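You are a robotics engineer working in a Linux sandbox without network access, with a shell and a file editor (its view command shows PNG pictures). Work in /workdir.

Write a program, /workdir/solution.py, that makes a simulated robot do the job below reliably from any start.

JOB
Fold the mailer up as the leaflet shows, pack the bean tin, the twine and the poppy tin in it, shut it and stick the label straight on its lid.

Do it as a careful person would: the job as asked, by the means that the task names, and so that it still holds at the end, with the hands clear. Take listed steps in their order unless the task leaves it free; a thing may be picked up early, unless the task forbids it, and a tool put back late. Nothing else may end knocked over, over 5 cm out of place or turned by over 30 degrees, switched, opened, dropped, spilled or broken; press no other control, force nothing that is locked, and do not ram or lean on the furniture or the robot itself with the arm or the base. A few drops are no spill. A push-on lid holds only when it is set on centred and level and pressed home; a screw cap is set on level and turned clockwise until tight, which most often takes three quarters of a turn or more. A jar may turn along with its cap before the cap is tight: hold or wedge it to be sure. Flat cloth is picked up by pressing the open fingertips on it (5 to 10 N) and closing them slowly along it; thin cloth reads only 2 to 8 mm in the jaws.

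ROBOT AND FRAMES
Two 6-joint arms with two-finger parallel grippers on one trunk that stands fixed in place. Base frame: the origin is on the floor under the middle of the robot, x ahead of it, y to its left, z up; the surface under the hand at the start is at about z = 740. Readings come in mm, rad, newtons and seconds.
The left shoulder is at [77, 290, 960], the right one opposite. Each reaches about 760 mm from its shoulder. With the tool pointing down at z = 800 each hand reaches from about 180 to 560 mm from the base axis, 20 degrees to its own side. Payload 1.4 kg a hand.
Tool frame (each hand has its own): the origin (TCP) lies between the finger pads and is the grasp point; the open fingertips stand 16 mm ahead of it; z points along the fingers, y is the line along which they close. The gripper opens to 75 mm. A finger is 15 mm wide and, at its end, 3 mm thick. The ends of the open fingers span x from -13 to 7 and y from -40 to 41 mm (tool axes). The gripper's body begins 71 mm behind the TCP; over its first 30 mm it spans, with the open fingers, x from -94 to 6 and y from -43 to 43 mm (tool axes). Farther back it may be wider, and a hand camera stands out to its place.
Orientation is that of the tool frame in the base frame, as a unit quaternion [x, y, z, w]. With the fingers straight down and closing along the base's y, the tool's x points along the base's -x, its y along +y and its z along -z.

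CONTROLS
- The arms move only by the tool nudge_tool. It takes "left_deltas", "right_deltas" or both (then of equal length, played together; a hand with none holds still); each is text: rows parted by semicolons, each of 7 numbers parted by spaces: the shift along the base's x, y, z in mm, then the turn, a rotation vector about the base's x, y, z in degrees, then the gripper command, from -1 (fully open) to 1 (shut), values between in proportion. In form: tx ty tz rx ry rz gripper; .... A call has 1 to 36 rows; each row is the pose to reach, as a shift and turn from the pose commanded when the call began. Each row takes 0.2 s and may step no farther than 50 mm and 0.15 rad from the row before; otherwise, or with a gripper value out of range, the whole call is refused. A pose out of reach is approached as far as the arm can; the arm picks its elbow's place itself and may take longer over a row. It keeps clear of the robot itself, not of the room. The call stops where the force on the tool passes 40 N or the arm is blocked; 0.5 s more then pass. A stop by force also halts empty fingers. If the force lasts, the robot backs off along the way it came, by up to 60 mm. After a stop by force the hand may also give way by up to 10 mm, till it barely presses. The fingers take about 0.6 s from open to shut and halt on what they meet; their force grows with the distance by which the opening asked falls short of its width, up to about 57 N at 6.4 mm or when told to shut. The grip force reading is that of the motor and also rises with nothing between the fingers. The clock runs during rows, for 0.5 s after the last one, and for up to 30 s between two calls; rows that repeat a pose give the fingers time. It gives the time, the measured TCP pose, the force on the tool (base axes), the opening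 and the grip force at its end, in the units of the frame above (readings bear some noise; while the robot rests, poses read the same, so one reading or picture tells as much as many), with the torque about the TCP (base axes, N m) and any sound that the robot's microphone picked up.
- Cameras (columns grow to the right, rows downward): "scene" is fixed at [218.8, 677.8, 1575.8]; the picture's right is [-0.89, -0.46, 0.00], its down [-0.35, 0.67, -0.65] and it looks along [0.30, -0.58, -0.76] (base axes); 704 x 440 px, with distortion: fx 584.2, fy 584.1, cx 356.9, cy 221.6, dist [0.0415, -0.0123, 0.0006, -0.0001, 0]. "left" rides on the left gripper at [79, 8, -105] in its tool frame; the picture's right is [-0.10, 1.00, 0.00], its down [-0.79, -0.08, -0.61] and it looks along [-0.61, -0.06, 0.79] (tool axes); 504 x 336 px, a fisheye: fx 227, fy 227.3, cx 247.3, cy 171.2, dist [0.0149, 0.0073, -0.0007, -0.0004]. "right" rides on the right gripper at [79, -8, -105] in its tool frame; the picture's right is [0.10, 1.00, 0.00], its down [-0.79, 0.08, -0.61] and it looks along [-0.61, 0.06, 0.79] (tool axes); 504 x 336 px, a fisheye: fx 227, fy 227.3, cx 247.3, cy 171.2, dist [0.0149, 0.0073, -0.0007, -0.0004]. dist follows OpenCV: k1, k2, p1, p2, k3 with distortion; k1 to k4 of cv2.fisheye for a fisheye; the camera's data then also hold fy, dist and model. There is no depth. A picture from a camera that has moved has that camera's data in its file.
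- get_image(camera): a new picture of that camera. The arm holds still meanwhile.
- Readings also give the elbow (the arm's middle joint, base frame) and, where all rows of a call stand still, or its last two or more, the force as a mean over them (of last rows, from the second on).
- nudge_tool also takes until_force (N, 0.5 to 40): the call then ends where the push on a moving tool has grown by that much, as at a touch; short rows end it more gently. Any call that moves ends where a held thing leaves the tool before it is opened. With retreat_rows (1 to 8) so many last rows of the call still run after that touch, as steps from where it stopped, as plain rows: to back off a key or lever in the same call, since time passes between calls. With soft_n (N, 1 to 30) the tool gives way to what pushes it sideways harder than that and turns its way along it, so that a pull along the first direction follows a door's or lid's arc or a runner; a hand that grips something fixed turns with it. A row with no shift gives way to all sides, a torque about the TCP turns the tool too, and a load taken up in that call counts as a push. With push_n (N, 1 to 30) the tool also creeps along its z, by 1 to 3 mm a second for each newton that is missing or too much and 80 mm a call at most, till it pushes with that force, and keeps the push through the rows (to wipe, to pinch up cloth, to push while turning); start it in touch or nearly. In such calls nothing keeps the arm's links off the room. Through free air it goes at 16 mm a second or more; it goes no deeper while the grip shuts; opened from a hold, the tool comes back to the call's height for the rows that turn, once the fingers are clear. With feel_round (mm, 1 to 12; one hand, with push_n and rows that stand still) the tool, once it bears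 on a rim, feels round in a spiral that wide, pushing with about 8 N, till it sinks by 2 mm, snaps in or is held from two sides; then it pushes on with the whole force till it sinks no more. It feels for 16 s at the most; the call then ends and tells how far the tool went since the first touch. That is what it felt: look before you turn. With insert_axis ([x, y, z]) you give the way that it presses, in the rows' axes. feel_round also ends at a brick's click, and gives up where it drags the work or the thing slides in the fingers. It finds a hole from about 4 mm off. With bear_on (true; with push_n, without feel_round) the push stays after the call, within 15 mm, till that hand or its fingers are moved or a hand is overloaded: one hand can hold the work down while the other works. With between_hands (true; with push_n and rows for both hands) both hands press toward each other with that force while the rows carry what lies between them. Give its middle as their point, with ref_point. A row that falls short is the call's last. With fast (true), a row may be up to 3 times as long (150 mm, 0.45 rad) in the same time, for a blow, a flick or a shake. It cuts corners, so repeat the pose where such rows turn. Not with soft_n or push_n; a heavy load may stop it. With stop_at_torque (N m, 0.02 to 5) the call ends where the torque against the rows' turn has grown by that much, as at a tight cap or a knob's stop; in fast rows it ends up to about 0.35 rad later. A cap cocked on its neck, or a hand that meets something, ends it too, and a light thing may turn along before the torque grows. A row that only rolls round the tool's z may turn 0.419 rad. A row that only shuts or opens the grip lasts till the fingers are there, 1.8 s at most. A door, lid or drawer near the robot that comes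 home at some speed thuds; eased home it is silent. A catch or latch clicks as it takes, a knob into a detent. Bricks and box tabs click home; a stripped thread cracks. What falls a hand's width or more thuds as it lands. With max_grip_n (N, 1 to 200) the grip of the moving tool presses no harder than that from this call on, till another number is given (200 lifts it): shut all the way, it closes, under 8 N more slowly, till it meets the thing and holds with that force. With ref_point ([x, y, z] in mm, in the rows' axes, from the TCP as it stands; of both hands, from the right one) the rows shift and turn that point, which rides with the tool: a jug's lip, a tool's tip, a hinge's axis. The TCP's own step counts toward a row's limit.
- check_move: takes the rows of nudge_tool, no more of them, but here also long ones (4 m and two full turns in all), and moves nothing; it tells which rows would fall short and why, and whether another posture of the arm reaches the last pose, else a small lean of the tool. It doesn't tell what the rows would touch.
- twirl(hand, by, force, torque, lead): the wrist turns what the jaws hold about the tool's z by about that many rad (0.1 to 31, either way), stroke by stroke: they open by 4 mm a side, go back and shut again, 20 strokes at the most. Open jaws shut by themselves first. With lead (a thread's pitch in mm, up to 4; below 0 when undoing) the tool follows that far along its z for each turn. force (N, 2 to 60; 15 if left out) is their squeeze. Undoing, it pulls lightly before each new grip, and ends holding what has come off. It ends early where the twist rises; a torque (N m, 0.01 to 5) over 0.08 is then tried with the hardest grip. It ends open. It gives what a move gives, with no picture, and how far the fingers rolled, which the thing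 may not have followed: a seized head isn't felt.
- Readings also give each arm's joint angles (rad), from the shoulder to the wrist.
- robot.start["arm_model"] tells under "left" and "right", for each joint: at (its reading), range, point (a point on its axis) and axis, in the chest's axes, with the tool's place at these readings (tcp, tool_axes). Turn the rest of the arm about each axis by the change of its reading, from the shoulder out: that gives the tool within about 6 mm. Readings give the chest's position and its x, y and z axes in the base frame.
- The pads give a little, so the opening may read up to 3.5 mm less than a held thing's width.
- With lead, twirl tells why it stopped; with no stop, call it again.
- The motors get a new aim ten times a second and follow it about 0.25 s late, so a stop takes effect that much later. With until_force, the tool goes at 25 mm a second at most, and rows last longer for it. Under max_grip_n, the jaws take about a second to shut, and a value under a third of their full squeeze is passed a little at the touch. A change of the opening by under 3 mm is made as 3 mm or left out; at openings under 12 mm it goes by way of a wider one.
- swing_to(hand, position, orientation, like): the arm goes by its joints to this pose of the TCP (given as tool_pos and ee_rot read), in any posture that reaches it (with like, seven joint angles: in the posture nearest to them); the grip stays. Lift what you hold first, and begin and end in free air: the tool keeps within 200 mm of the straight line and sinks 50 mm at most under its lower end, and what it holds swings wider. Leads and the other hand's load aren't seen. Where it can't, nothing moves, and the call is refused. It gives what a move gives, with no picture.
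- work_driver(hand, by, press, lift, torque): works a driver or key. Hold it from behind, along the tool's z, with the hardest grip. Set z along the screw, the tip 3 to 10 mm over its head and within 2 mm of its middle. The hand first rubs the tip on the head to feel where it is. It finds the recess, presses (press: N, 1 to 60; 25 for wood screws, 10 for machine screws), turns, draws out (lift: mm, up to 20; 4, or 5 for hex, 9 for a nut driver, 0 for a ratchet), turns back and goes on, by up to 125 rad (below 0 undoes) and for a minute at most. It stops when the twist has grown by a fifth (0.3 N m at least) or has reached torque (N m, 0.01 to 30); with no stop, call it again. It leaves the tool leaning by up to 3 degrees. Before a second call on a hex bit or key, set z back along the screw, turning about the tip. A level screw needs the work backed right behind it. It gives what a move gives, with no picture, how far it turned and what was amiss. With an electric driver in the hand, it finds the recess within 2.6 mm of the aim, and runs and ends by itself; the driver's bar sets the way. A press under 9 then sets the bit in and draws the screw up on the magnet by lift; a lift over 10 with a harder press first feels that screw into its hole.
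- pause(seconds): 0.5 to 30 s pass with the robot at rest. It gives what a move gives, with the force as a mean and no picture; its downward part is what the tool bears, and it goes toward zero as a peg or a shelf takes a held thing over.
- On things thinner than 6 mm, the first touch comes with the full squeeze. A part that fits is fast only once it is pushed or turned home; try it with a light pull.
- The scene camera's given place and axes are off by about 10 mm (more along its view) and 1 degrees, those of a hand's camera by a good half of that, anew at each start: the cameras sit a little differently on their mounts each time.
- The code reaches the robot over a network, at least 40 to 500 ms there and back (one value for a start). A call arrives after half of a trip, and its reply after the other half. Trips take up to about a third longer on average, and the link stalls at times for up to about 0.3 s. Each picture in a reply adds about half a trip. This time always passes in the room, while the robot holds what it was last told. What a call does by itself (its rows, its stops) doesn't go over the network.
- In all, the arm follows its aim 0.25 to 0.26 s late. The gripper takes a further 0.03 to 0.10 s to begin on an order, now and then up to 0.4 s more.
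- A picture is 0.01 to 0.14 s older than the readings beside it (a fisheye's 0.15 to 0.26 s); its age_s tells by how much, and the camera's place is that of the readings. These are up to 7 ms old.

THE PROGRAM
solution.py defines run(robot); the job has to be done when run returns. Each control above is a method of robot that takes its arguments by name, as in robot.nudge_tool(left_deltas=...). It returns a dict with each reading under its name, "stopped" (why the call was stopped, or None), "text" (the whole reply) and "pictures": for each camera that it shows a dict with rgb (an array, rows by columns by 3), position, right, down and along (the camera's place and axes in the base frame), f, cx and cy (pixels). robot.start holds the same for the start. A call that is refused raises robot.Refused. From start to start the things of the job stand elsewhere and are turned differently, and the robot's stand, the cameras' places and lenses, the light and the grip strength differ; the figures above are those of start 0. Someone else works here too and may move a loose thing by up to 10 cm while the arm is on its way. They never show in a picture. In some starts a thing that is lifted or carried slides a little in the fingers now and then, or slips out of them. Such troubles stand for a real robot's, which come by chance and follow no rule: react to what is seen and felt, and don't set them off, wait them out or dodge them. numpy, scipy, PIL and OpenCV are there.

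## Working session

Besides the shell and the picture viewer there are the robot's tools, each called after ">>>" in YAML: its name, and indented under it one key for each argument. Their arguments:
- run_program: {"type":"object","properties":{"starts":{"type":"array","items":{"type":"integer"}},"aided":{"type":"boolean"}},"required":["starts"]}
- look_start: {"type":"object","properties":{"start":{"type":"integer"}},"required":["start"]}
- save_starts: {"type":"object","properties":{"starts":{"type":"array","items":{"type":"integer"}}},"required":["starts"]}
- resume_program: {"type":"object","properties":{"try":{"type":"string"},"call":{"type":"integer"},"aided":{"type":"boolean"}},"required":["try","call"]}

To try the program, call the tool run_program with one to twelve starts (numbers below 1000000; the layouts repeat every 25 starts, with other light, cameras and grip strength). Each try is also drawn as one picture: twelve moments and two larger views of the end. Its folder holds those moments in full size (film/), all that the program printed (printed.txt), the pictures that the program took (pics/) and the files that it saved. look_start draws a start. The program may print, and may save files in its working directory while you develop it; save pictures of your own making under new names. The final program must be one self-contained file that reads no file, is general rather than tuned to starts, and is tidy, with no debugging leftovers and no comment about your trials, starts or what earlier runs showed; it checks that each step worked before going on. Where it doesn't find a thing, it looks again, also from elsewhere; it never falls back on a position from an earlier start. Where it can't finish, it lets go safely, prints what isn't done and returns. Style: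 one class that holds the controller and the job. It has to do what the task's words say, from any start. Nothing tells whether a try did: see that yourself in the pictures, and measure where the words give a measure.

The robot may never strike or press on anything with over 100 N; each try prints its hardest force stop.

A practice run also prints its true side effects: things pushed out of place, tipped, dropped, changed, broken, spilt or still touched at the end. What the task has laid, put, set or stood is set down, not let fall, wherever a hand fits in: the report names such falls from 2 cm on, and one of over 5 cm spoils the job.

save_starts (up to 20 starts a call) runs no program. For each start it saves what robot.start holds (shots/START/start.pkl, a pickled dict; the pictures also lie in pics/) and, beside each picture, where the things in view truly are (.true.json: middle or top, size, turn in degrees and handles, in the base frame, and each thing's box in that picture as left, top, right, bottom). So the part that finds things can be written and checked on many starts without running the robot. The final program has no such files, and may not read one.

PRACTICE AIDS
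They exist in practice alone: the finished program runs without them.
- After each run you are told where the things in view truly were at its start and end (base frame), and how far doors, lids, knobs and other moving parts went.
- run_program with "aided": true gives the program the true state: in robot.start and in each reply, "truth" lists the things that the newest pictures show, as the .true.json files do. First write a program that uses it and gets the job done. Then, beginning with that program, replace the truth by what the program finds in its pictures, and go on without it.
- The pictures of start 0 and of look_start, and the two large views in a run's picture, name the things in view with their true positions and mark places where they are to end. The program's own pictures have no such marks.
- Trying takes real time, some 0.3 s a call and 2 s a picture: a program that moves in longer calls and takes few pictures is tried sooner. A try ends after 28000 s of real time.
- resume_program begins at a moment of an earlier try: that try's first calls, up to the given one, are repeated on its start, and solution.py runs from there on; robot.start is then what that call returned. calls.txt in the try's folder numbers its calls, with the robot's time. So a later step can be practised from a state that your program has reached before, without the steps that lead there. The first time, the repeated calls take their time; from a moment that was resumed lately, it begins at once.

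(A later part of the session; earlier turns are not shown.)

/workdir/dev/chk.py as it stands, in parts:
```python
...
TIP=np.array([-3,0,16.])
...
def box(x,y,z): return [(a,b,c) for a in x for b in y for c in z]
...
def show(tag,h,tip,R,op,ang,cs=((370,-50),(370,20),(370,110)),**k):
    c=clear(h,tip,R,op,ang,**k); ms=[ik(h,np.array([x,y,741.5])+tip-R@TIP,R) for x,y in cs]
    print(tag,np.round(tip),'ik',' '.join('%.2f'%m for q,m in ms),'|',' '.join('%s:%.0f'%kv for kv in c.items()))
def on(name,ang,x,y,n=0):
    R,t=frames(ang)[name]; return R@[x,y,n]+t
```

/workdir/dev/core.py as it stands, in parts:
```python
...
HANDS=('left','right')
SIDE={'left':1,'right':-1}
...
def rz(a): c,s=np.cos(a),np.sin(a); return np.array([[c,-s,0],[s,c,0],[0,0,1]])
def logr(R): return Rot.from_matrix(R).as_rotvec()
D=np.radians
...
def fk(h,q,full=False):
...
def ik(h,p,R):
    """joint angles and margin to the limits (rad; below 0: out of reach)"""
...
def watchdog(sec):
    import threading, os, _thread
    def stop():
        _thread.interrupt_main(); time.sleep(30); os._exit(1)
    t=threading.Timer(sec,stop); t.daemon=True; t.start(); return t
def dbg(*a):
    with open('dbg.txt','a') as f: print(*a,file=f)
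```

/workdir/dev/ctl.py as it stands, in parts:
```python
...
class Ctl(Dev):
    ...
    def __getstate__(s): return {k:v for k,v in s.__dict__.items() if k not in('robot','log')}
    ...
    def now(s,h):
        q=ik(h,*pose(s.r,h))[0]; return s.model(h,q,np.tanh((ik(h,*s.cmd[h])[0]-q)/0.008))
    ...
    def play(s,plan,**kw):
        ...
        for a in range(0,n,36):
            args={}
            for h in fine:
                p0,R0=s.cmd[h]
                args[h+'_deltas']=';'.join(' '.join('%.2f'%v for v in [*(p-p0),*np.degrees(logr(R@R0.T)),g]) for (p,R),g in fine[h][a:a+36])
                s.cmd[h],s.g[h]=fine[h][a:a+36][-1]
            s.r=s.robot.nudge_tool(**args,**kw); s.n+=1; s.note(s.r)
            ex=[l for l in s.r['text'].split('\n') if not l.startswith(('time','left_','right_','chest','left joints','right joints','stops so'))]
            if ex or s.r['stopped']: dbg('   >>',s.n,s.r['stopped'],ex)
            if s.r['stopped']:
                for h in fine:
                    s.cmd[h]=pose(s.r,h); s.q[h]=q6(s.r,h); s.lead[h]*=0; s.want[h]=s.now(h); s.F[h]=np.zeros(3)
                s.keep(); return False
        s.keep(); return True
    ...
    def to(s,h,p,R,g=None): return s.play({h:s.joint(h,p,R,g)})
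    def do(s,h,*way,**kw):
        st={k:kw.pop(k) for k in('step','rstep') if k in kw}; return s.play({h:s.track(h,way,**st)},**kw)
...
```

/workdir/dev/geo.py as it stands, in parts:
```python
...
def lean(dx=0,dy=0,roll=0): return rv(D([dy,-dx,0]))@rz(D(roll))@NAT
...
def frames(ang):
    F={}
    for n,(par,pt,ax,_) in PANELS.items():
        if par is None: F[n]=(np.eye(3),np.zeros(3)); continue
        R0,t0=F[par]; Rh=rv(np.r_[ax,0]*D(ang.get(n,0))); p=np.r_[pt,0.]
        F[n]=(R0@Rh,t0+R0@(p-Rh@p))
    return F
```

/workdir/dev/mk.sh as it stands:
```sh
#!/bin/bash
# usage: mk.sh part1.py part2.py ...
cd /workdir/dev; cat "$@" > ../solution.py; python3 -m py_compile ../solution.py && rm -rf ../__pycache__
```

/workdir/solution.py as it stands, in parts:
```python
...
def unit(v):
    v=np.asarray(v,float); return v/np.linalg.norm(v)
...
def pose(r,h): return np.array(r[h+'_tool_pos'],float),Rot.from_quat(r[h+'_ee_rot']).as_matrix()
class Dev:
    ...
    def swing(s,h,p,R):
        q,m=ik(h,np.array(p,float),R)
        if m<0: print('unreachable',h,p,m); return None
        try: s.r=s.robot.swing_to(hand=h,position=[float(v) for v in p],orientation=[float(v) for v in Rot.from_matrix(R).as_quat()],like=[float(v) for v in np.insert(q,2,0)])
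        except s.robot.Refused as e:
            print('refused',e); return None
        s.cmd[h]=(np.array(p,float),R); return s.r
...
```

```bash
cd /workdir/dev; cat > d1.py <<'E'
from chk import *
h='right'
print('hook')
for dx in(0,15,25,30):
    R=lean(dx,8); show(dx,h,np.array([200,-155,0])-R@[0,-37.5,0],R,75,{},lim=3)
print('holder lid')
for dx in(20,35,45):
    R=lean(dx,-25); show(dx,'left',np.array([190,30,1.5]),R,0,{},lim=3)
def K(tag,tip,v,**ang): show(f'{tag} {v}',h,np.array(tip,float),lean(*v),0,ang,lim=10)
K(0,(190,-165,3),(15,45,0),wingR=20)
K(1,(190,-135,3),(15,45,0),wingR=20)
K(2,(186,-120,35),(15,65,0),wingR=30,back=10,lid=5)
K(3,(170,-100,52),(15,75,0),wingR=25,back=22,lid=8)
for b,r,v in[(30,85,(12,75,0)),(45,75,(10,75,0)),(60,68,(8,73,0)),(75,62,(5,72,0)),(90,58,(3,72,0)),(115,55,(0,70,0)),(140,55,(0,65,0)),(160,55,(0,55,0)),(172,55,(0,45,0))]:
    K(b,on('back',dict(back=b),61.3+r,-75,-9 if b<150 else -5),v,back=b)
print('holder base')
for b in(100,110,120):
  show(b,'left',np.array([-25,25,1.5]),lean(40,-20),0,dict(back=b),lim=20)
  show(b,'left',np.array([-25,25,1.5]),lean(30,-40),0,dict(back=b),lim=20)
print('holder strip')
for v,p,op in(((0,-10,90),(0,195,1.5),75),((0,0,-90),(0,195,1.5),75),((10,0,90),(0,175,1.5),75),((0,-30,90),(0,175,1.5),75),((0,-30,-90),(0,175,1.5),75)):
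  for b in(90,130,172): show(f'{v} {b}','left',np.array(p),lean(*v),op,dict(back=b),lim=15)
E
time OMP_NUM_THREADS=1 python3 d1.py
```

```text
hook
0 [ 200. -118.    5.] ik -0.24 -0.41 -0.73 | f-/table:1 f-/wingR:3
15 [ 199. -118.    5.] ik 0.42 0.24 -0.12 | f-/table:-1 f-/wingR:3
25 [ 199. -118.    5.] ik 0.87 0.67 0.28 | f-/table:-2 f-/wingR:3
30 [ 199. -118.    5.] ik 1.08 0.87 0.47 | f-/table:-2 f-/wingR:3
holder lid
20 [190.  30.   2.] ik 0.37 0.63 0.82 | f+/table:-1 f+/lid:-2 f-/table:1 f-/lid:-1
35 [190.  30.   2.] ik 0.91 1.15 1.22 | f+/table:-2 f+/lid:-2 f-/table:-1 f-/lid:-2
45 [190.  30.   2.] ik 1.09 1.08 1.02 | f+/table:-3 f+/lid:-3 f-/table:-2 f-/lid:-3 cam/table:-4 cam/base:-4
0 (15, 45, 0) [ 190. -165.    3.] ik 0.55 0.66 0.63 | f+/table:3 f-/table:1
1 (15, 45, 0) [ 190. -135.    3.] ik 0.61 0.67 0.57 | f+/table:3 f+/wingR:-5 f-/table:1 f-/wingR:1
2 (15, 65, 0) [ 186. -120.   35.] ik 0.40 0.46 0.57 | f+/wingR:-1 f-/wingR:7
3 (15, 75, 0) [ 170. -100.   52.] ik 0.24 0.33 0.48 | f+/wingR:-6 f-/wingR:1
30 (12, 75, 0) [139. -75.  35.] ik 0.25 0.35 0.50 | f+/back:3 f+/lid:-4 f+/bearR:3 f+/wingR:-12 f-/back:3 f-/lid:0 f-/bearR:1 f-/wingR:-4 body/bearR:9
45 (10, 75, 0) [121. -75.  47.] ik 0.24 0.34 0.49 | f+/back:-3 f+/lid:-4 f+/bearR:-1 f+/wingR:-11 f-/back:-3 f-/lid:1 f-/bearR:-6 f-/wingR:0 body/bearR:10 body/wingR:3
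60 (8, 73, 0) [103. -75.  54.] ik 0.27 0.35 0.50 | f+/back:-5 f+/lid:-3 f+/bearR:-3 f+/wingR:-8 f-/back:-3 f-/lid:4 f-/bearR:-8 f-/wingR:4 body/wingR:-3
75 (5, 72, 0) [ 86. -75.  58.] ik 0.28 0.35 0.49 | f+/back:-5 f+/lid:0 f+/bearR:-5 f+/wingR:-5 f-/back:-2 f-/lid:7 f-/bearR:-7 f-/wingR:8 body/wingR:-6
90 (3, 72, 0) [ 70. -75.  58.] ik 0.28 0.34 0.48 | f+/back:-2 f+/lid:2 f+/bearR:-3 f+/wingR:-2 f-/back:-1 f-/lid:9 f-/bearR:-4 body/wingR:-5
115 (0, 70, 0) [ 46. -75.  54.] ik 0.31 0.36 0.48 | f+/back:1 f+/lid:7 f+/bearR:2 f+/wingR:8 f-/back:-0 f-/lid:7 f-/bearR:0 f-/wingR:8
140 (0, 65, 0) [ 25. -75.  42.] ik 0.40 0.45 0.56 | f+/back:2 f+/bearR:6 f-/back:1 f-/bearR:2
160 (0, 55, 0) [ 11. -75.  24.] ik 0.58 0.62 0.72 | f+/back:1 f+/lid:10 f+/bearR:9 f-/back:-0 f-/lid:10 f-/bearR:4
172 (0, 45, 0) [  8. -75.  13.] ik 0.76 0.80 0.88 | f+/base:7 f+/back:1 f+/lid:10 f-/base:7 f-/back:1 f-/lid:10 f-/bearR:8
holder base
100 [-25.  25.   2.] ik 0.74 0.50 0.28 | f+/table:-2 f+/base:-2 f+/front:15 f-/table:-1 f-/base:-1 f-/front:17 cam/table:13
100 [-25.  25.   2.] ik 0.64 0.47 0.36 | f+/table:-2 f+/base:-2 f+/front:15 f-/table:-0 f-/base:-1 f-/front:17 body/fearL:15 body/bearL:18 body/outerL:17 cam/table:16 cam/fearL:19
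110 [-25.  25.   2.] ik 0.74 0.50 0.28 | f+/table:-2 f+/base:-2 f+/front:15 f+/lid:19 f+/wingL:19 f-/table:-1 f-/base:-1 f-/front:17 f-/lid:19 body/lid:18 body/wingL:18 cam/table:13
110 [-25.  25.   2.] ik 0.64 0.47 0.36 | f+/table:-2 f+/base:-2 f+/front:15 f+/back:17 f+/lid:6 f+/bearL:14 f+/wingL:6 f-/table:-0 f-/base:-1 f-/front:17 f-/back:19 f-/lid:5 f-/wingL:6 body/lid:5 body/fearL:15 body/bearL:10 body/wingL:7 body/outerL:17 cam/table:16 cam/fearL:19
120 [-25.  25.   2.] ik 0.74 0.50 0.28 | f+/table:-2 f+/base:-2 f+/front:15 f+/lid:-2 f+/wingL:2 f-/table:-1 f-/base:-1 f-/front:17 f-/lid:-3 f-/wingL:17 body/lid:-2 body/tuck:6 body/wingL:1 motor/lid:18 cam/table:13
120 [-25.  25.   2.] ik 0.64 0.47 0.36 | f+/table:-2 f+/base:-2 f+/front:15 f+/back:7 f+/lid:-5 f+/bearL:8 f+/wingL:-9 f-/table:-0 f-/base:-1 f-/front:17 f-/back:12 f-/lid:-10 f-/wingL:-5 body/lid:-14 body/fearL:15 body/bearL:8 body/wingL:-12 body/outerL:17 motor/lid:4 motor/wingL:5 cam/table:16 cam/fearL:19
holder strip
(0, -10, 90) 90 [  0. 195.   2.] ik 0.22 0.45 0.74 | f+/table:2 f+/outerL:14 f+/topL:8 f+/innerL:-1 f-/table:2 f-/outerL:14 f-/topL:8 f-/innerL:-1
(0, -10, 90) 130 [  0. 195.   2.] ik 0.22 0.45 0.74 | f+/table:2 f+/outerL:14 f+/topL:8 f+/innerL:-1 f-/table:2 f-/outerL:14 f-/topL:8 f-/innerL:-1 cam/wingL:12
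(0, -10, 90) 172 [  0. 195.   2.] ik 0.22 0.45 0.74 | f+/table:2 f+/outerL:14 f+/topL:8 f+/innerL:-1 f-/table:2 f-/outerL:14 f-/topL:8 f-/innerL:-1
(0, 0, -90) 90 [  0. 195.   2.] ik 0.95 0.87 0.60 | f+/table:3 f+/back:9 f+/bearL:2 f+/wingL:0 f+/outerL:11 f+/topL:6 f+/innerL:0 f-/table:3 f-/outerL:11 f-/topL:6 f-/innerL:0
(0, 0, -90) 130 [  0. 195.   2.] ik 0.95 0.87 0.60 | f+/table:3 f+/bearL:1 f+/outerL:11 f+/topL:6 f+/innerL:0 f-/table:3 f-/wingL:12 f-/outerL:11 f-/topL:6 f-/innerL:0 body/wingL:-16 motor/wingL:2
(0, 0, -90) 172 [  0. 195.   2.] ik 0.95 0.87 0.60 | f+/table:3 f+/outerL:11 f+/topL:6 f+/innerL:0 f-/table:3 f-/wingL:14 f-/outerL:11 f-/topL:6 f-/innerL:0
(10, 0, 90) 90 [  0. 175.   2.] ik 0.05 0.27 0.58 | f+/table:-4 f+/outerL:-3 f+/topL:-3 f+/innerL:-3 f-/table:10 f-/outerL:6 f-/topL:6 f-/innerL:6
(10, 0, 90) 130 [  0. 175.   2.] ik 0.05 0.27 0.58 | f+/table:-4 f+/outerL:-3 f+/topL:-3 f+/innerL:-3 f-/table:10 f-/bearL:12 f-/outerL:6 f-/topL:6 f-/innerL:6 body/wingL:14 cam/lid:-6 cam/tuck:14 cam/wingL:-6 boom/lid:3 boom/wingL:3
(10, 0, 90) 172 [  0. 175.   2.] ik 0.05 0.27 0.58 | f+/table:-4 f+/wingL:15 f+/outerL:-3 f+/topL:-3 f+/innerL:-3 f-/table:10 f-/bearL:13 f-/outerL:6 f-/topL:6 f-/innerL:6
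(0, -30, 90) 90 [  0. 175.   2.] ik 0.31 0.57 0.88 | f+/table:-0 f+/outerL:1 f+/topL:-2 f+/innerL:-2 f-/table:-0 f-/outerL:1 f-/topL:-2 f-/innerL:-2
(0, -30, 90) 130 [  0. 175.   2.] ik 0.31 0.57 0.88 | f+/table:-0 f+/outerL:1 f+/topL:-2 f+/innerL:-2 f-/table:-0 f-/bearL:14 f-/outerL:1 f-/topL:-2 f-/innerL:-2
(0, -30, 90) 172 [  0. 175.   2.] ik 0.31 0.57 0.88 | f+/table:-0 f+/outerL:1 f+/topL:-2 f+/innerL:-2 f-/table:-0 f-/bearL:11 f-/outerL:1 f-/topL:-2 f-/innerL:-2
(0, -30, -90) 90 [  0. 175.   2.] ik 0.91 0.67 0.34 | f+/table:-1 f+/bearL:10 f+/wingL:0 f+/outerL:1 f+/topL:-2 f+/innerL:-2 f-/table:-0 f-/outerL:1 f-/topL:-2 f-/innerL:-2
(0, -30, -90) 130 [  0. 175.   2.] ik 0.91 0.67 0.34 | f+/table:-1 f+/bearL:5 f+/outerL:1 f+/topL:-2 f+/innerL:-2 f-/table:-0 f-/wingL:-3 f-/outerL:1 f-/topL:-2 f-/innerL:-2 body/wingL:-5
(0, -30, -90) 172 [  0. 175.   2.] ik 0.91 0.67 0.34 | f+/table:-1 f+/bearL:14 f+/outerL:1 f+/topL:-2 f+/innerL:-2 f-/table:-0 f-/outerL:1 f-/topL:-2 f-/innerL:-2
real	0m0.897s
user	0m0.701s
sys	0m0.093s
```

```bash
cd /workdir/dev; head -20 ../runs/010_start1/calls.txt | cut -c1-200; cat > box.py <<'E'
OTHER={'left':'right','right':'left'}
class Counter:
    def __init__(s,robot,n): s.robot=robot; s.n=n; s.Refused=robot.Refused; s.start=robot.start
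    def __getattr__(s,k):
        f=getattr(s.robot,k)
        def g(**kw):
            s.n+=1; return f(**kw)
        return g
class Box(Ctl):
    def keep(s): pass
    def mark(s,name):
        s.calls=s.robot.n; dbg('MARK',name,'call',s.calls); pickle.dump(s.__getstate__(),open(f'state_{name}.pkl','wb'))
    def locate(s):
        T=s.truth; m=T['mailer']; s.c=np.array([m['centre'][0],m['centre'][1],741.5]); s.B=rz(D(m['yaw']+90)); dbg('   box',s.c,m['yaw']+90,'tilt',m['tilt'])
    def way(s,h,at=None,lean_=None,gap=None,push=None,off=0,**kw):
        k=SIDE[h]; w=dict(kw)
        if lean_ is not None: s.lean[h]=lean_
        a,i,r=s.lean[h]; w['R']=s.B@lean(a,-k*i,k*r)
        if at is not None: w['p']=s.c+s.B@(np.array(at,float)*[1,k,1])-w['R'][:,1]*k*off
        if gap is not None: w['g']=1-2*gap/75
        if push is not None: w['F']=s.B@(np.array(push,float)*[1,k,1])
        return w
    def mv(s,h,*steps,**kw):
        return s.do(h,*[s.way(h,**st) for st in steps],**kw)
    def fly(s,h,at,lean_,gap=None,off=0):
        w=s.way(h,at,lean_,gap,off=off); return s.to(h,w['p'],w['R'],w.get('g'))
    def where(s,h):
        p,R=s.now(h); return s.B.T@(p-s.c)*[1,SIDE[h],1]
    def rise(s,h,z):
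        p,R=s.want[h]; s.do(h,dict(F=[0,0,0]),dict(p=[p[0],p[1],s.c[2]+z],step=25))
    def say(s,tag,h=None):
        m={t['name']:t for t in s.r.get('truth',[])}
        a={k.replace('mailer ','').replace('left ','L').replace('right ','R').replace(' ',''):round(t['now']) for k,t in m.items() if 'now' in t and abs(t['now'])>1.5}
        b=m.get('mailer'); f=''
        if h: f='%s at %s err %s F %s op %.0f'%(h[0],np.round(s.where(h)),np.round(s.B.T@(s.now(h)[0]-s.want[h][0])*[1,SIDE[h],1]),np.round(s.r[h+'_force']),s.r[h+'_opening'])
        dbg(s.robot.n,'%.0fs'%s.r['time'],tag,f,' '.join('%s=%d'%kv for kv in a.items()),b and (*map(int,b['centre']),int(b['yaw']+90),b['tilt']))
    def hold(s,h,at,lean_,force=15,gap=0,z=60):
        s.fly(h,(*at,z),lean_,gap); s.mv(h,S((*at,12),step=20),S((*at,3),step=4),S(push=(0,0,-force),n=3))
def S(at=None,lean_=None,**kw): return dict(at=at,lean_=lean_,**kw)
def on(name,ang,x,y,n=0):
    R,t=frames(ang)[name]; return R@[x,y,n]+t
def begin(robot,state=None,cal='004_start1'):
    if state is None:
        d=Box(Counter(robot,0),{h:pickle.load(open(f'/workdir/dev/cal_{cal}_{h}.pkl','rb')) for h in HANDS}); d.lean={h:(0,0,0) for h in HANDS}; d.locate()
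    else:
        import glob
        run,name=state.split('/'); d=Box.__new__(Box); d.__dict__.update(pickle.load(open(glob.glob(f'/workdir/runs/{run}_*/state_{name}.pkl')[0],'rb')))
        d.robot=Counter(robot,d.calls); d.log=[]; d.r=robot.start
    return d
E
cat > ops.py <<'E'
def hook(d,h,x,edge,length,ahead=0,top=45):
    d.fly(h,(x,edge+8,50),(ahead,8,0),75,off=37.5)
    d.mv(h,S((x,edge+6,10),off=37.5,step=15),S((x,edge+5,0),off=37.5,step=4),S(push=(0,0,-1),n=2)); d.say('landed',h)
    arc=lambda a:(x,edge+length*(np.cos(D(a))-1),length*np.sin(D(a))-2)
    d.mv(h,S(arc(0),off=37.5,push=(0,-6,-1),n=4),S(n=2),*[S(arc(a),off=37.5,push=(0,-6,0)) for a in np.arange(10,top+1,10)]); d.say('hooked',h)
    p=np.array(arc(top)); d.mv(h,S(push=(0,0,0),n=2),S(p+[0,25,10],off=37.5)); d.say('off',h)
def back_wall_a(d,h):
    o=OTHER[h]
    d.hold(o,(195,30),(30,20,0),15); d.say('held',o)
    hook(d,h,203,150.6,63.4,ahead=20,top=50)
    d.mark('wing')
def back_wall_b(d,h):
    o=OTHER[h]
    d.rise(o,50); d.hold(o,(-25,25),(38,20,0),18); d.locate()
    d.mv(h,S((195,180,45),(15,45,0),gap=0),S((195,168,4)),S((195,138,3))); d.say('under',h)
    d.mv(h,S((190,122,30),(15,62,0))); d.say('k2',h)
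    d.mv(h,S((172,102,50),(12,75,0))); d.say('k3',h)
    for b,r,v in[(30,85,(5,75,0)),(45,75,(0,76,0)),(60,66,(-3,75,0)),(75,60,(-5,75,0)),(90,58,(-5,73,0)),(110,55,(-3,70,0))]:
        d.mv(h,S(on('back',dict(back=b),61.3+r,75,-9),v)); d.say(b,h)
    d.mv(h,*[S(on('back',dict(back=b),61.3+58,75,-9),v) for b,v in[(90,(-5,73,0)),(70,(-5,75,0)),(45,(-3,76,0))]]); d.say('back',h)
    d.mark('half')
def back_wall_c(d,h):
    o=OTHER[h]
    d.rise(o,40); d.fly(o,(-40,212,70),(0,0,0),55); d.hold(o,(0,212),(0,0,0),22,55); d.locate(); d.say('held',o)
    for b,r,v in[(75,60,(-5,75,0)),(90,58,(-5,73,0)),(110,55,(-3,70,0)),(130,55,(0,66,0)),(150,55,(0,58,0)),(172,55,(0,45,0))]:
        d.mv(h,S(on('back',dict(back=b),61.3+r,72,-9 if b<150 else -5),v)); d.say(b,h)
    d.mv(h,S(push=(0,0,-4),n=3)); d.say('pressed',h)
    d.mv(h,*[S(on('back',dict(back=b),61.3+55,72,-9),v,push=(0,0,0)) for b,v in[(150,(0,58,0)),(130,(0,66,0)),(110,(-3,70,0)),(90,(-5,73,0)),(70,(-5,75,0))]]); d.say('back',h)
    d.mv(h,S((100,190,70),(0,60,0),step=20)); d.say('out',h)
    d.mark('back')
E
cat > e6.py <<'E'
def run(robot):
    watchdog(600)
    d=begin(robot)
    back_wall_a(d,'right'); back_wall_b(d,'right'); back_wall_c(d,'right')
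E
cat > m.sh <<'E'
#!/bin/bash
cd /workdir/dev; ./mk.sh core.py ctl.py geo.py box.py ops.py $1
E
chmod +x m.sh; ./m.sh e6.py; python3 -m py_compile ../solution.py
```

```text
1 1.6 s nudge_tool
2 5.2 s nudge_tool
3 5.6 s get_image
4 7.6 s nudge_tool
5 8.1 s get_image
6 12.0 s nudge_tool
7 15.4 s nudge_tool
8 17.4 s nudge_tool
9 19.1 s nudge_tool
10 20.7 s nudge_tool
11 22.2 s nudge_tool
12 23.8 s nudge_tool
13 25.4 s nudge_tool
14 26.9 s nudge_tool
15 30.7 s nudge_tool
16 31.1 s get_image
17 35.4 s nudge_tool
18 35.8 s get_image
19 39.2 s nudge_tool
20 39.7 s get_image
```

>>> run_program:
  starts: [1]
  aided: true

```text
start 1: the program ran to its end; ended at 69 s after 32 calls; force stops 0; side effects: none; picture: runs/011_start1/film.png
truly, at the start (base frame, mm): mailer middle [372.0, -52.0, 741.0], turned -90.0 degrees; bean tin middle [578.0, -306.0, 748.0], turned -135.0 degrees; mailer inside top [376.0, -52.0, 743.0], turned -90.0 degrees; twine middle [727.0, -370.0, 749.0], turned 165.0 degrees; poppy tin middle [491.0, -406.0, 748.0], turned 135.0 degrees; label middle [456.0, 309.0, 815.0], turned -59.0 degrees; mailer left front ear middle [276.0, 71.0, 741.0], turned to -0.0 degrees (shut 90.0, open 0.0); mailer front wall middle [275.0, -52.0, 741.0], turned to 0.0 degrees (shut 90.0, open 0.0); mailer left outer wall middle [373.0, 83.0, 741.0], turned to 0.0 degrees (shut 90.0, open 0.0); mailer left wall top middle [373.0, 123.0, 741.0], turned to 0.0 degrees (shut 90.0, open 0.0); mailer left inner wall middle [373.0, 162.0, 741.0], turned to 0.0 degrees (shut 90.0, open 0.0); mailer left back ear middle [469.0, 70.0, 741.0], turned to 0.0 degrees (shut 90.0, open 0.0); mailer right front ear middle [275.0, -175.0, 741.0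], turned to -0.0 degrees (shut 90.0, open 0.0); mailer back wall middle [470.0, -53.0, 741.0], turned to -0.0 degrees (shut 90.0, open 0.0); mailer right outer wall middle [372.0, -187.0, 741.0], turned to 0.0 degrees (shut 90.0, open 0.0); mailer right wall top middle [372.0, -227.0, 741.0], turned to 0.0 degrees (shut 90.0, open 0.0)
truly, at the end (base frame, mm): mailer middle [373.0, -41.0, 742.0], turned -88.0 degrees; bean tin middle [578.0, -306.0, 748.0], turned -135.0 degrees; mailer inside top [377.0, -41.0, 743.0], turned -88.0 degrees; twine middle [727.0, -370.0, 749.0], turned 165.0 degrees; poppy tin middle [491.0, -406.0, 748.0], turned 135.0 degrees; label middle [456.0, 309.0, 815.0], turned -59.0 degrees; mailer left outer wall middle [368.0, 94.0, 742.0], turned to -0.0 degrees (shut 90.0, open 0.0); mailer left wall top middle [367.0, 133.0, 742.0], turned to 0.0 degrees (shut 90.0, open 0.0); mailer left back ear middle [465.0, 84.0, 742.0], turned to 0.0 degrees (shut 90.0, open 0.0); mailer right back ear middle [473.0, -161.0, 742.0], turned to 0.0 degrees (shut 90.0, open 0.0); mailer left inner wall middle [366.0, 173.0, 742.0], turned to 0.0 degrees (shut 90.0, open 0.0); mailer right inner wall middle [380.0, -255.0, 742.0], turned to -0.0 degrees (shut 90.0, open 0.0); mailer right wall top middle [379.0, -216.0, 742.0], turned to -0.0 degrees (shut 90.0, open 0.0); mailer right outer wall middle [377.0, -176.0, 742.0], turned to 0.0 degrees (shut 90.0, open 0.0); mailer right lid wing middle [571.0, -149.0, 741.0], turned to 0.0 degrees (shut 90.0, open 0.0); mailer left front ear middle [272.0, 78.0, 742.0], turned to 0.0 degrees (shut 90.0, open 0.0)
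truly, parts that move: mailer left front ear turns from 90 (shut) to 0 (open) degrees: -0 at the start, -0 to -0 on the way, 0 at the end; mailer front wall turns from 90 (shut) to 0 (open) degrees: 0 at the start, 0 to 0 on the way, 0 at the end; mailer left outer wall turns from 90 (shut) to 0 (open) degrees: 0 at the start, 0 to 0 on the way, -0 at the end; mailer left wall top turns from 90 (shut) to 0 (open) degrees: 0 at the start, 0 to 0 on the way, 0 at the end; mailer left inner wall turns from 90 (shut) to 0 (open) degrees: 0 at the start, 0 to 0 on the way, 0 at the end; mailer left back ear turns from 90 (shut) to 0 (open) degrees: 0 at the start, 0 to 0 on the way, 0 at the end; mailer right front ear turns from 90 (shut) to 0 (open) degrees: -0 at the start, -0 to -0 on the way, 0 at the end; mailer back wall turns from 90 (shut) to 0 (open) degrees: -0 at the start, -0 to -0 on the way, -0 at the end
```

```bash
cd /workdir; cat $(ls -d runs/* | tail -1)/dbg.txt | cut -c1-200
```

```text
   box [372.  -52.  741.5] 0.0 tilt 0
   >> 2 stopped in row 9 (left hand): the arm was blocked (hand on something outside); the commanded pose is now the measured one ['stopped in row 9 (left hand): the arm was blocked (hand on something
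2 6s held l at [194.  31.   5.] err [0. 0. 0.] F [-2.  2.  4.] op 0  (372, -52, 742, 0, 0)
4 13s landed r at [201. 114.   6.] err [-1. -4.  1.] F [2. 1. 6.] op 75  (373, -53, 742, 0, 0)
5 17s hooked r at [202.  48.  59.] err [ -0. -43.   7.] F [-1. -0. -5.] op 75  (374, -46, 742, 1, 0)
6 19s off r at [201. 115.  58.] err [-2. -1. -4.] F [13.  3. -1.] op 75  (374, -46, 742, 1, 0)
MARK wing call 6
   >> 9 None ["left hand out of reach, approached as far as the arm can: row 2 (row 2: the arm would meet the robot's body; short by 15.0 mm and 0.017 rad)"]
   box [374.  -46.  741.5] 1.0 tilt 0
10 28s under r at [195. 137.   4.] err [-0. -1.  1.] F [11. -2. -5.] op 0  (373, -42, 742, 2, 0)
11 30s k2 r at [188. 124.  27.] err [-2.  2. -3.] F [-2.  1.  3.] op 0  (373, -41, 742, 2, 0)
12 32s k3 r at [171. 100.  48.] err [-1. -2. -2.] F [-1. -0.  4.] op 0  (373, -41, 742, 2, 0)
13 34s 30 r at [135.  73.  32.] err [-4. -2. -3.] F [-0. -0.  2.] op 0  (373, -41, 742, 2, 0)
14 36s 45 r at [125.  73.  47.] err [ 5. -2.  0.] F [-10.   4.   4.] op 0  (373, -41, 742, 2, 0)
15 37s 60 r at [99. 72. 50.] err [-3. -3. -3.] F [ 9. -2. -4.] op 0  (373, -41, 742, 2, 0)
16 38s 75 r at [81. 73. 54.] err [-4. -2. -2.] F [ 5. -2. -5.] op 0  (373, -41, 742, 2, 0)
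17 40s 90 r at [67. 72. 59.] err [-3. -3.  1.] F [ 9. -5. -5.] op 0  (373, -41, 742, 2, 0)
18 41s 110 r at [48. 72. 57.] err [-3. -3.  2.] F [ 8. -5. -5.] op 0  (373, -41, 742, 2, 0)
19 44s back r at [111.  77.  34.] err [ 2.  2. -0.] F [-11.   3.   4.] op 0  (373, -41, 742, 2, 0)
MARK half call 19
   box [373.  -41.  741.5] 2.0 tilt 0
23 52s held l at [ 44. 125.  68.] err [ 39. -82.  65.] F [1. 0. 4.] op 55  (373, -41, 742, 2, 0)
24 54s 75 r at [83. 71. 54.] err [-3. -1. -1.] F [10. -3. -6.] op 0  (373, -41, 742, 2, 0)
25 56s 90 r at [67. 70. 58.] err [-3. -2.  0.] F [10. -4. -5.] op 0  (373, -41, 742, 2, 0)
26 57s 110 r at [46. 70. 56.] err [-5. -2.  1.] F [ 7. -4. -4.] op 0  (373, -41, 742, 2, 0)
27 58s 130 r at [28. 69. 50.] err [-5. -3.  2.] F [ 7. -4. -4.] op 0  (373, -41, 742, 2, 0)
28 60s 150 r at [11. 71. 32.] err [-5. -1.  1.] F [ 6. -3. -6.] op 0  (373, -41, 742, 2, 0)
29 62s 172 r at [ 4. 70. 14.] err [-4. -2.  1.] F [ 7. -1. -5.] op 0  (373, -41, 742, 2, 0)
30 63s pressed r at [ 4. 78.  4.] err [-4.  6. -8.] F [ 5. -1. -3.] op 0  (373, -41, 742, 2, 0)
31 66s back r at [91. 73. 49.] err [2. 1. 0.] F [-10.   6.   4.] op 0  (373, -41, 742, 2, 0)
32 69s out r at [103. 194.  72.] err [3. 4. 2.] F [-1.  1. -4.] op 0  (373, -41, 742, 2, 0)
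MARK back call 32
```

```bash
cd /workdir; grep '>>' runs/011_start1/dbg.txt; ls runs/011_start1; cd dev; cat > t10.py <<'E'
from chk import *
KP=np.array([80,80,80,10,10,10.])
def off(h,tip,R,F):
    q,m=ik(h,np.array(tip)-R@TIP,R); p,R,P,A=fk(h,q,True); tau=np.cross(A,(p+R@TIP-P)/1000)@F
    p2,R2=fk(h,q+tau/KP); print(h,tip,F,p2-p,np.linalg.norm(p2-p),np.degrees(np.linalg.norm(logr(R2@R.T))),'\n   ',P.round().tolist()[1:5])
for f in(10,15): off('left',(567,-22,743),lean(30,-20),np.array([0,0,-f]))
off('left',(349,-21,800),lean(38,-20),np.array([0,0,-18]))
off('left',(372,170,743),lean(0,0),np.array([0,0,-22]))
off('right',(467,-100,743),lean(0,20),np.array([0,0,-12]))
off('right',(575,-170,743),lean(20,8),np.array([0,6,0]))
E
python3 t10.py; grep -n "F=" e3.py e4.py | cut -c1-220
```

```text
   >> 2 stopped in row 9 (left hand): the arm was blocked (hand on something outside); the commanded pose is now the measured one ['stopped in row 9 (left hand): the arm was blocked (hand on something outside); the commanded pose is now the measured one']
   >> 9 None ["left hand out of reach, approached as far as the arm can: row 2 (row 2: the arm would meet the robot's body; short by 15.0 mm and 0.017 rad)"]
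calls.txt
dbg.txt
film
film.png
pics
printed.txt
solution.py
state_back.pkl
state_half.pkl
state_wing.pkl
left (567, -22, 743) [  0   0 -10] [-50.1  33.6 -63. ] 87.18334300920185 13.658826853344102 
    [[78.0, 290.0, 960.0], [280.0, 174.0, 1084.0], [475.0, 63.0, 970.0], [513.0, 41.0, 911.0]]
left (567, -22, 743) [  0   0 -15] [-77.8  51.9 -89. ] 129.09849063522987 20.494022322180637 
    [[78.0, 290.0, 960.0], [280.0, 174.0, 1084.0], [475.0, 63.0, 970.0], [513.0, 41.0, 911.0]]
left (349, -21, 800) [  0   0 -18] [-71.2  80.8 -72.1] 129.6195062079316 24.75200977818391 
    [[73.0, 285.0, 960.0], [136.0, 207.0, 1204.0], [241.0, 79.0, 1014.0], [271.0, 41.0, 958.0]]
left (372, 170, 743) [  0   0 -22] [-13.5  10.5 -36.6] 40.435989559997026 3.1065162427706237 
    [[79.0, 293.0, 960.0], [235.0, 236.0, 1165.0], [413.0, 170.0, 999.0], [413.0, 170.0, 925.0]]
right (467, -100, 743) [  0   0 -12] [-16.7 -19.8 -38.2] 46.12259981393065 6.583885203866005 
    [[79.0, -294.0, 960.0], [288.0, -230.0, 1108.0], [500.0, -165.0, 988.0], [508.0, -162.0, 914.0]]
right (575, -170, 743) [0 6 0] [-1.1 39.5  7.9] 40.25851743151839 7.250213453828076 
    [[80.0, -296.0, 960.0], [300.0, -249.0, 1098.0], [525.0, -201.0, 996.0], [551.0, -196.0, 927.0]]
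e4.py:18:        d.do('right',dict(F=[0,0,-f],n=3)); d.rep('right',f)
e4.py:21:    d.do('left',dict(p=M(95,165,5)),dict(p=M(95,163,-3),step=3),dict(F=[0,0,-2],n=2)); d.rep('left'); d.pic('left')
e4.py:23:    d.do('left',dict(p=M(95,152,-3),step=2),dict(F=[0,-2,-1],n=2)); d.rep('left'); d.angles(); d.pic('left')
e4.py:25:    d.do('left',*[dict(p=arc(a),F=[0,-2*np.cos(D(a)),0]) for a in (4,8,12,16,20)]); d.rep('left'); d.angles(); d.pic('left')
e4.py:26:    d.do('left',*[dict(p=arc(a,46),F=Z) for a in (22,30,38,45)]); d.rep('left'); d.angles(); d.pic('left'); d.pic('scene')
```

View /workdir/runs/011_start1/film.png

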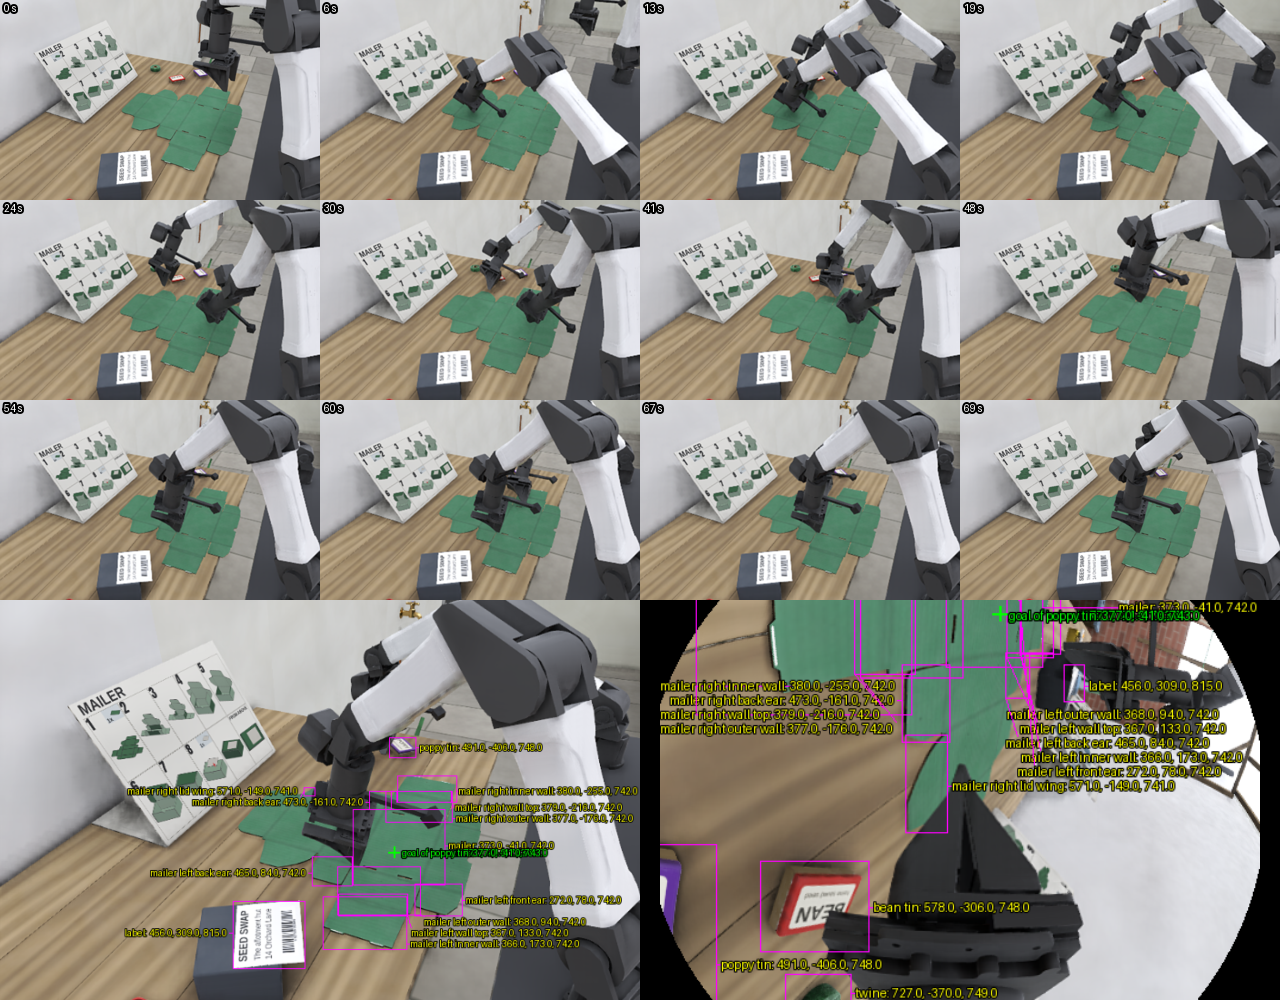

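```bash
cd /workdir/dev
python3 - <<'E'
s=open('ctl.py').read()
s=s.replace("            if s.r['stopped']:\n","            if s.r['stopped'] or 'out of reach' in s.r['text']:\n                if not s.r['stopped']: s.lost=getattr(s,'lost',set())|set(fine)\n")
s=s.replace("dbg('   >>',s.n,s.r['stopped'],ex)","dbg('   >>',s.robot.n,ex)")
open('ctl.py','w').write(s)
s=open('box.py').read()
s=s.replace("""    def fly(s,h,at,lean_,gap=None,off=0):
""","""    def fly(s,h,at,lean_,gap=None,off=0):
        if h in getattr(s,'lost',()):
            s.lost.discard(h); s.swing(h,*pose(s.r,h)); dbg('resync',h)
""")
s=s.replace("""    def hold(s,h,at,lean_,force=15,gap=0,z=60):
""","""    def upright(s,h,at,ahead=12,roll=0):
        k=SIDE[h]; p=s.c+s.B@[at[0],k*at[1],0]; u=s.B.T@unit([p[0]-60,p[1]-300*k,0])
        for t in range(0,40,2):
            v=(ahead+t*u[0],-k*t*u[1],roll); R=s.B@lean(v[0],-k*v[1],k*roll)
            if ik(h,p-R@TIP-[0,0,35],R)[1]>0.1: break
        return v
    def hold(s,h,at,lean_=None,force=11,gap=0,z=60):
        lean_=lean_ or s.upright(h,at)
""")
open('box.py','w').write(s)
s=open('ops.py').read()
s=s.replace("d.hold(o,(195,30),(30,20,0),15)","d.hold(o,(175,75),None,10)").replace("hook(d,h,203,","hook(d,h,198,").replace("d.hold(o,(-25,25),(38,20,0),18); d.locate()","d.hold(o,(-25,25),None,12); d.locate(); d.say('held',o)")
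s=s.replace(",(90,58,(-5,73,0)),(110,55,(-3,70,0))]:\n        d.mv(h,S(on('back',dict(back=b),61.3+r,75",",(95,58,(-5,73,0))]:\n        d.mv(h,S(on('back',dict(back=b),61.3+r,75").replace("[(90,(-5,73,0)),(70,(-5,75,0)),(45,(-3,76,0))]","[(70,(-5,75,0)),(42,(-3,76,0))]").replace("(0,0,0),22,55","(0,0,0),20,55")
open('ops.py','w').write(s)
E
./m.sh e6.py; python3 -m py_compile ../solution.py
```

```text
(no output)
```

>>> run_program:
  starts: [1]
  aided: true

```text
start 1: the program ran to its end; ended at 70 s after 31 calls; force stops 0; side effects: seed box left roll is still touched; seed box left inner is still touched; picture: runs/012_start1/film.png
truly, at the start (base frame, mm): mailer middle [372.0, -52.0, 741.0], turned -90.0 degrees; bean tin middle [578.0, -306.0, 748.0], turned -135.0 degrees; mailer inside top [376.0, -52.0, 743.0], turned -90.0 degrees; twine middle [727.0, -370.0, 749.0], turned 165.0 degrees; poppy tin middle [491.0, -406.0, 748.0], turned 135.0 degrees; label middle [456.0, 309.0, 815.0], turned -59.0 degrees; mailer left front ear middle [276.0, 71.0, 741.0], turned to -0.0 degrees (shut 90.0, open 0.0); mailer front wall middle [275.0, -52.0, 741.0], turned to 0.0 degrees (shut 90.0, open 0.0); mailer left outer wall middle [373.0, 83.0, 741.0], turned to 0.0 degrees (shut 90.0, open 0.0); mailer left wall top middle [373.0, 123.0, 741.0], turned to 0.0 degrees (shut 90.0, open 0.0); mailer left inner wall middle [373.0, 162.0, 741.0], turned to 0.0 degrees (shut 90.0, open 0.0); mailer left back ear middle [469.0, 70.0, 741.0], turned to 0.0 degrees (shut 90.0, open 0.0); mailer right front ear middle [275.0, -175.0, 741.0], turned to -0.0 degrees (shut 90.0, open 0.0); mailer back wall middle [470.0, -53.0,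 741.0], turned to -0.0 degrees (shut 90.0, open 0.0); mailer right outer wall middle [372.0, -187.0, 741.0], turned to 0.0 degrees (shut 90.0, open 0.0); mailer right wall top middle [372.0, -227.0, 741.0], turned to 0.0 degrees (shut 90.0, open 0.0)
truly, at the end (base frame, mm): mailer middle [359.0, -44.0, 742.0], turned -91.0 degrees; bean tin middle [578.0, -306.0, 748.0], turned -135.0 degrees; mailer inside top [363.0, -44.0, 743.0], turned -91.0 degrees; twine middle [727.0, -370.0, 749.0], turned 165.0 degrees; poppy tin middle [491.0, -406.0, 748.0], turned 135.0 degrees; label middle [456.0, 309.0, 815.0], turned -59.0 degrees; mailer left inner wall middle [364.0, 170.0, 741.0], turned to -0.0 degrees (shut 90.0, open 0.0); mailer left wall top middle [363.0, 131.0, 741.0], turned to 0.0 degrees (shut 90.0, open 0.0); mailer left outer wall middle [362.0, 91.0, 741.0], turned to -0.0 degrees (shut 90.0, open 0.0); mailer right back ear middle [453.0, -169.0, 744.0], turned to -0.1 degrees (shut 90.0, open 0.0); mailer left back ear middle [458.0, 76.0, 745.0], turned to 0.0 degrees (shut 90.0, open 0.0); mailer left front ear middle [265.0, 81.0, 742.0], turned to 0.0 degrees (shut 90.0, open 0.0); mailer right inner wall middle [354.0, -258.0, 742.0], turned to -0.0 degrees (shut 90.0, open 0.0); mailer right wall top middle [355.0, -219.0, 742.0], turned to 0.0 degrees (shut 90.0, open 0.0); mailer right lid wing middle [550.0, -162.0, 757.0], turned to 12.5 degrees (shut 90.0, open 0.0); mailer right outer wall middle [356.0, -179.0, 742.0], turned to 0.2 degrees (shut 90.0, open 0.0)
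truly, parts that move: mailer left front ear turns from 90 (shut) to 0 (open) degrees: -0 at the start, -0 to -0 on the way, 0 at the end; mailer front wall turns from 90 (shut) to 0 (open) degrees: 0 at the start, 0 to 2.6 on the way, 1.2 at the end; mailer left outer wall turns from 90 (shut) to 0 (open) degrees: 0 at the start, 0 to 0.6 on the way, -0 at the end; mailer left wall top turns from 90 (shut) to 0 (open) degrees: 0 at the start, 0 to 0 on the way, 0 at the end; mailer left inner wall turns from 90 (shut) to 0 (open) degrees: 0 at the start, 0 to 0 on the way, -0 at the end; mailer left back ear turns from 90 (shut) to 0 (open) degrees: 0 at the start, 0 to 0 on the way, 0 at the end; mailer right front ear turns from 90 (shut) to 0 (open) degrees: -0 at the start, -0 to 0.1 on the way, 0.1 at the end; mailer back wall turns from 90 (shut) to 0 (open) degrees: -0 at the start, -0 to 27.4 on the way, 4.9 at the end
```

```bash
cd /workdir; cat $(ls -d runs/* | tail -1)/dbg.txt | cut -c1-200
```

```text
   box [372.  -52.  741.5] 0.0 tilt 0
2 5s held l at [173.  80.   0.] err [-2.  5. -3.] F [-6.  6. 14.] op 0  (372, -52, 742, 0, 0)
4 12s landed r at [196. 115.   6.] err [-1. -4.  1.] F [-1.  0.  6.] op 75  (372, -52, 742, 0, 0)
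5 16s hooked r at [197.  46.  59.] err [ -0. -45.   8.] F [-1. -0. -5.] op 75 Rlidwing=9 (374, -55, 742, 1, 0)
6 19s off r at [196. 116.  57.] err [-1.  0. -4.] F [13.  4. -1.] op 75 Rlidwing=9 (374, -55, 742, 1, 0)
MARK wing call 6
   box [374.  -55.  741.5] 1.0 tilt 0
9 26s held l at [-30.  30.   1.] err [-4.  2. -2.] F [ 3. -3. 17.] op 0 Rlidwing=9 (374, -55, 741, 1, 0)
10 30s under r at [195. 144.   1.] err [-0.  6. -2.] F [12. -4. -3.] op 0 Rlidwing=9 (374, -54, 741, 1, 0)
11 32s k2 r at [193. 136.  23.] err [ 3. 14. -7.] F [-2. -0.  3.] op 0 Rlidwing=26 (374, -54, 741, 1, 0)
12 34s k3 r at [176. 110.  34.] err [  4.   8. -16.] F [-1. -2.  2.] op 0 Rlidwing=33 lid=2 backwall=10 (374, -54, 742, 1, 0)
13 36s 30 r at [150.  90.  22.] err [ 11.  15. -13.] F [ 1. -3.  1.] op 0 Rlidwing=28 lid=3 backwall=13 (374, -53, 742, 2, 0)
14 37s 45 r at [139.  88.  33.] err [ 18.  13. -13.] F [-7.  2.  1.] op 0 Rlidwing=25 frontwall=3 backwall=18 lid=2 (373, -53, 744, 2, 3)
15 39s 60 r at [116.  87.  36.] err [ 14.  12. -16.] F [12. -5. -7.] op 0 Rlidwing=25 frontwall=2 backwall=23 (359, -45, 743, -2, 2)
16 40s 75 r at [85. 83. 43.] err [ -0.   8. -13.] F [ 9. -5. -7.] op 0 Rlidwing=36 backwall=27 (359, -44, 742, -1, 0)
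17 42s 95 r at [61. 73. 54.] err [-4. -2. -4.] F [ 8. -4. -4.] op 0 backwall=5 Rlidwing=16 (359, -44, 741, -1, 0)
18 44s back r at [114.  78.  32.] err [ 4.  3. -0.] F [-9.  3.  4.] op 0 Rlidwing=14 backwall=4 (359, -44, 741, -1, 0)
MARK half call 18
   box [359.  -44.  741.5] -1.0 tilt 0
22 52s held l at [  5. 202.  -3.] err [-3.  1. -6.] F [ 2.  0. 22.] op 55 Rlidwing=14 backwall=4 lid=-2 (359, -44, 742, -1, 0)
23 54s 75 r at [82. 69. 54.] err [-3. -3. -1.] F [ 8. -4. -5.] op 0 backwall=5 Rlidwing=12 (359, -44, 742, -1, 0)
24 56s 90 r at [68. 71. 56.] err [-3. -1. -2.] F [ 5. -3. -5.] op 0 backwall=5 Rlidwing=12 (359, -44, 742, -1, 0)
25 57s 110 r at [45. 69. 56.] err [-6. -3.  1.] F [ 6. -4. -4.] op 0 backwall=5 (359, -44, 742, -1, 0)
26 58s 130 r at [28. 70. 48.] err [-5. -2.  0.] F [ 6. -3. -5.] op 0 backwall=5 (359, -44, 742, -1, 0)
27 60s 150 r at [15. 70. 33.] err [-1. -2.  1.] F [ 6. -2. -4.] op 0 backwall=5 (359, -44, 742, -1, 0)
28 62s 172 r at [ 2. 70. 15.] err [-6. -2.  3.] F [ 5. -1. -4.] op 0  (359, -44, 742, -1, 0)
29 64s pressed r at [ 2. 78.  6.] err [-6.  6. -7.] F [ 2. -1. -0.] op 0  (359, -44, 742, -1, 0)
30 67s back r at [91. 74. 46.] err [ 2.  2. -2.] F [-7.  4.  4.] op 0 backwall=5 Rlidwing=12 (359, -44, 742, -1, 0)
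31 69s out r at [104. 195.  73.] err [4. 5. 3.] F [ 2. -1. -5.] op 0 Rlidwing=12 (359, -44, 742, -1, 0)
MARK back call 31
```

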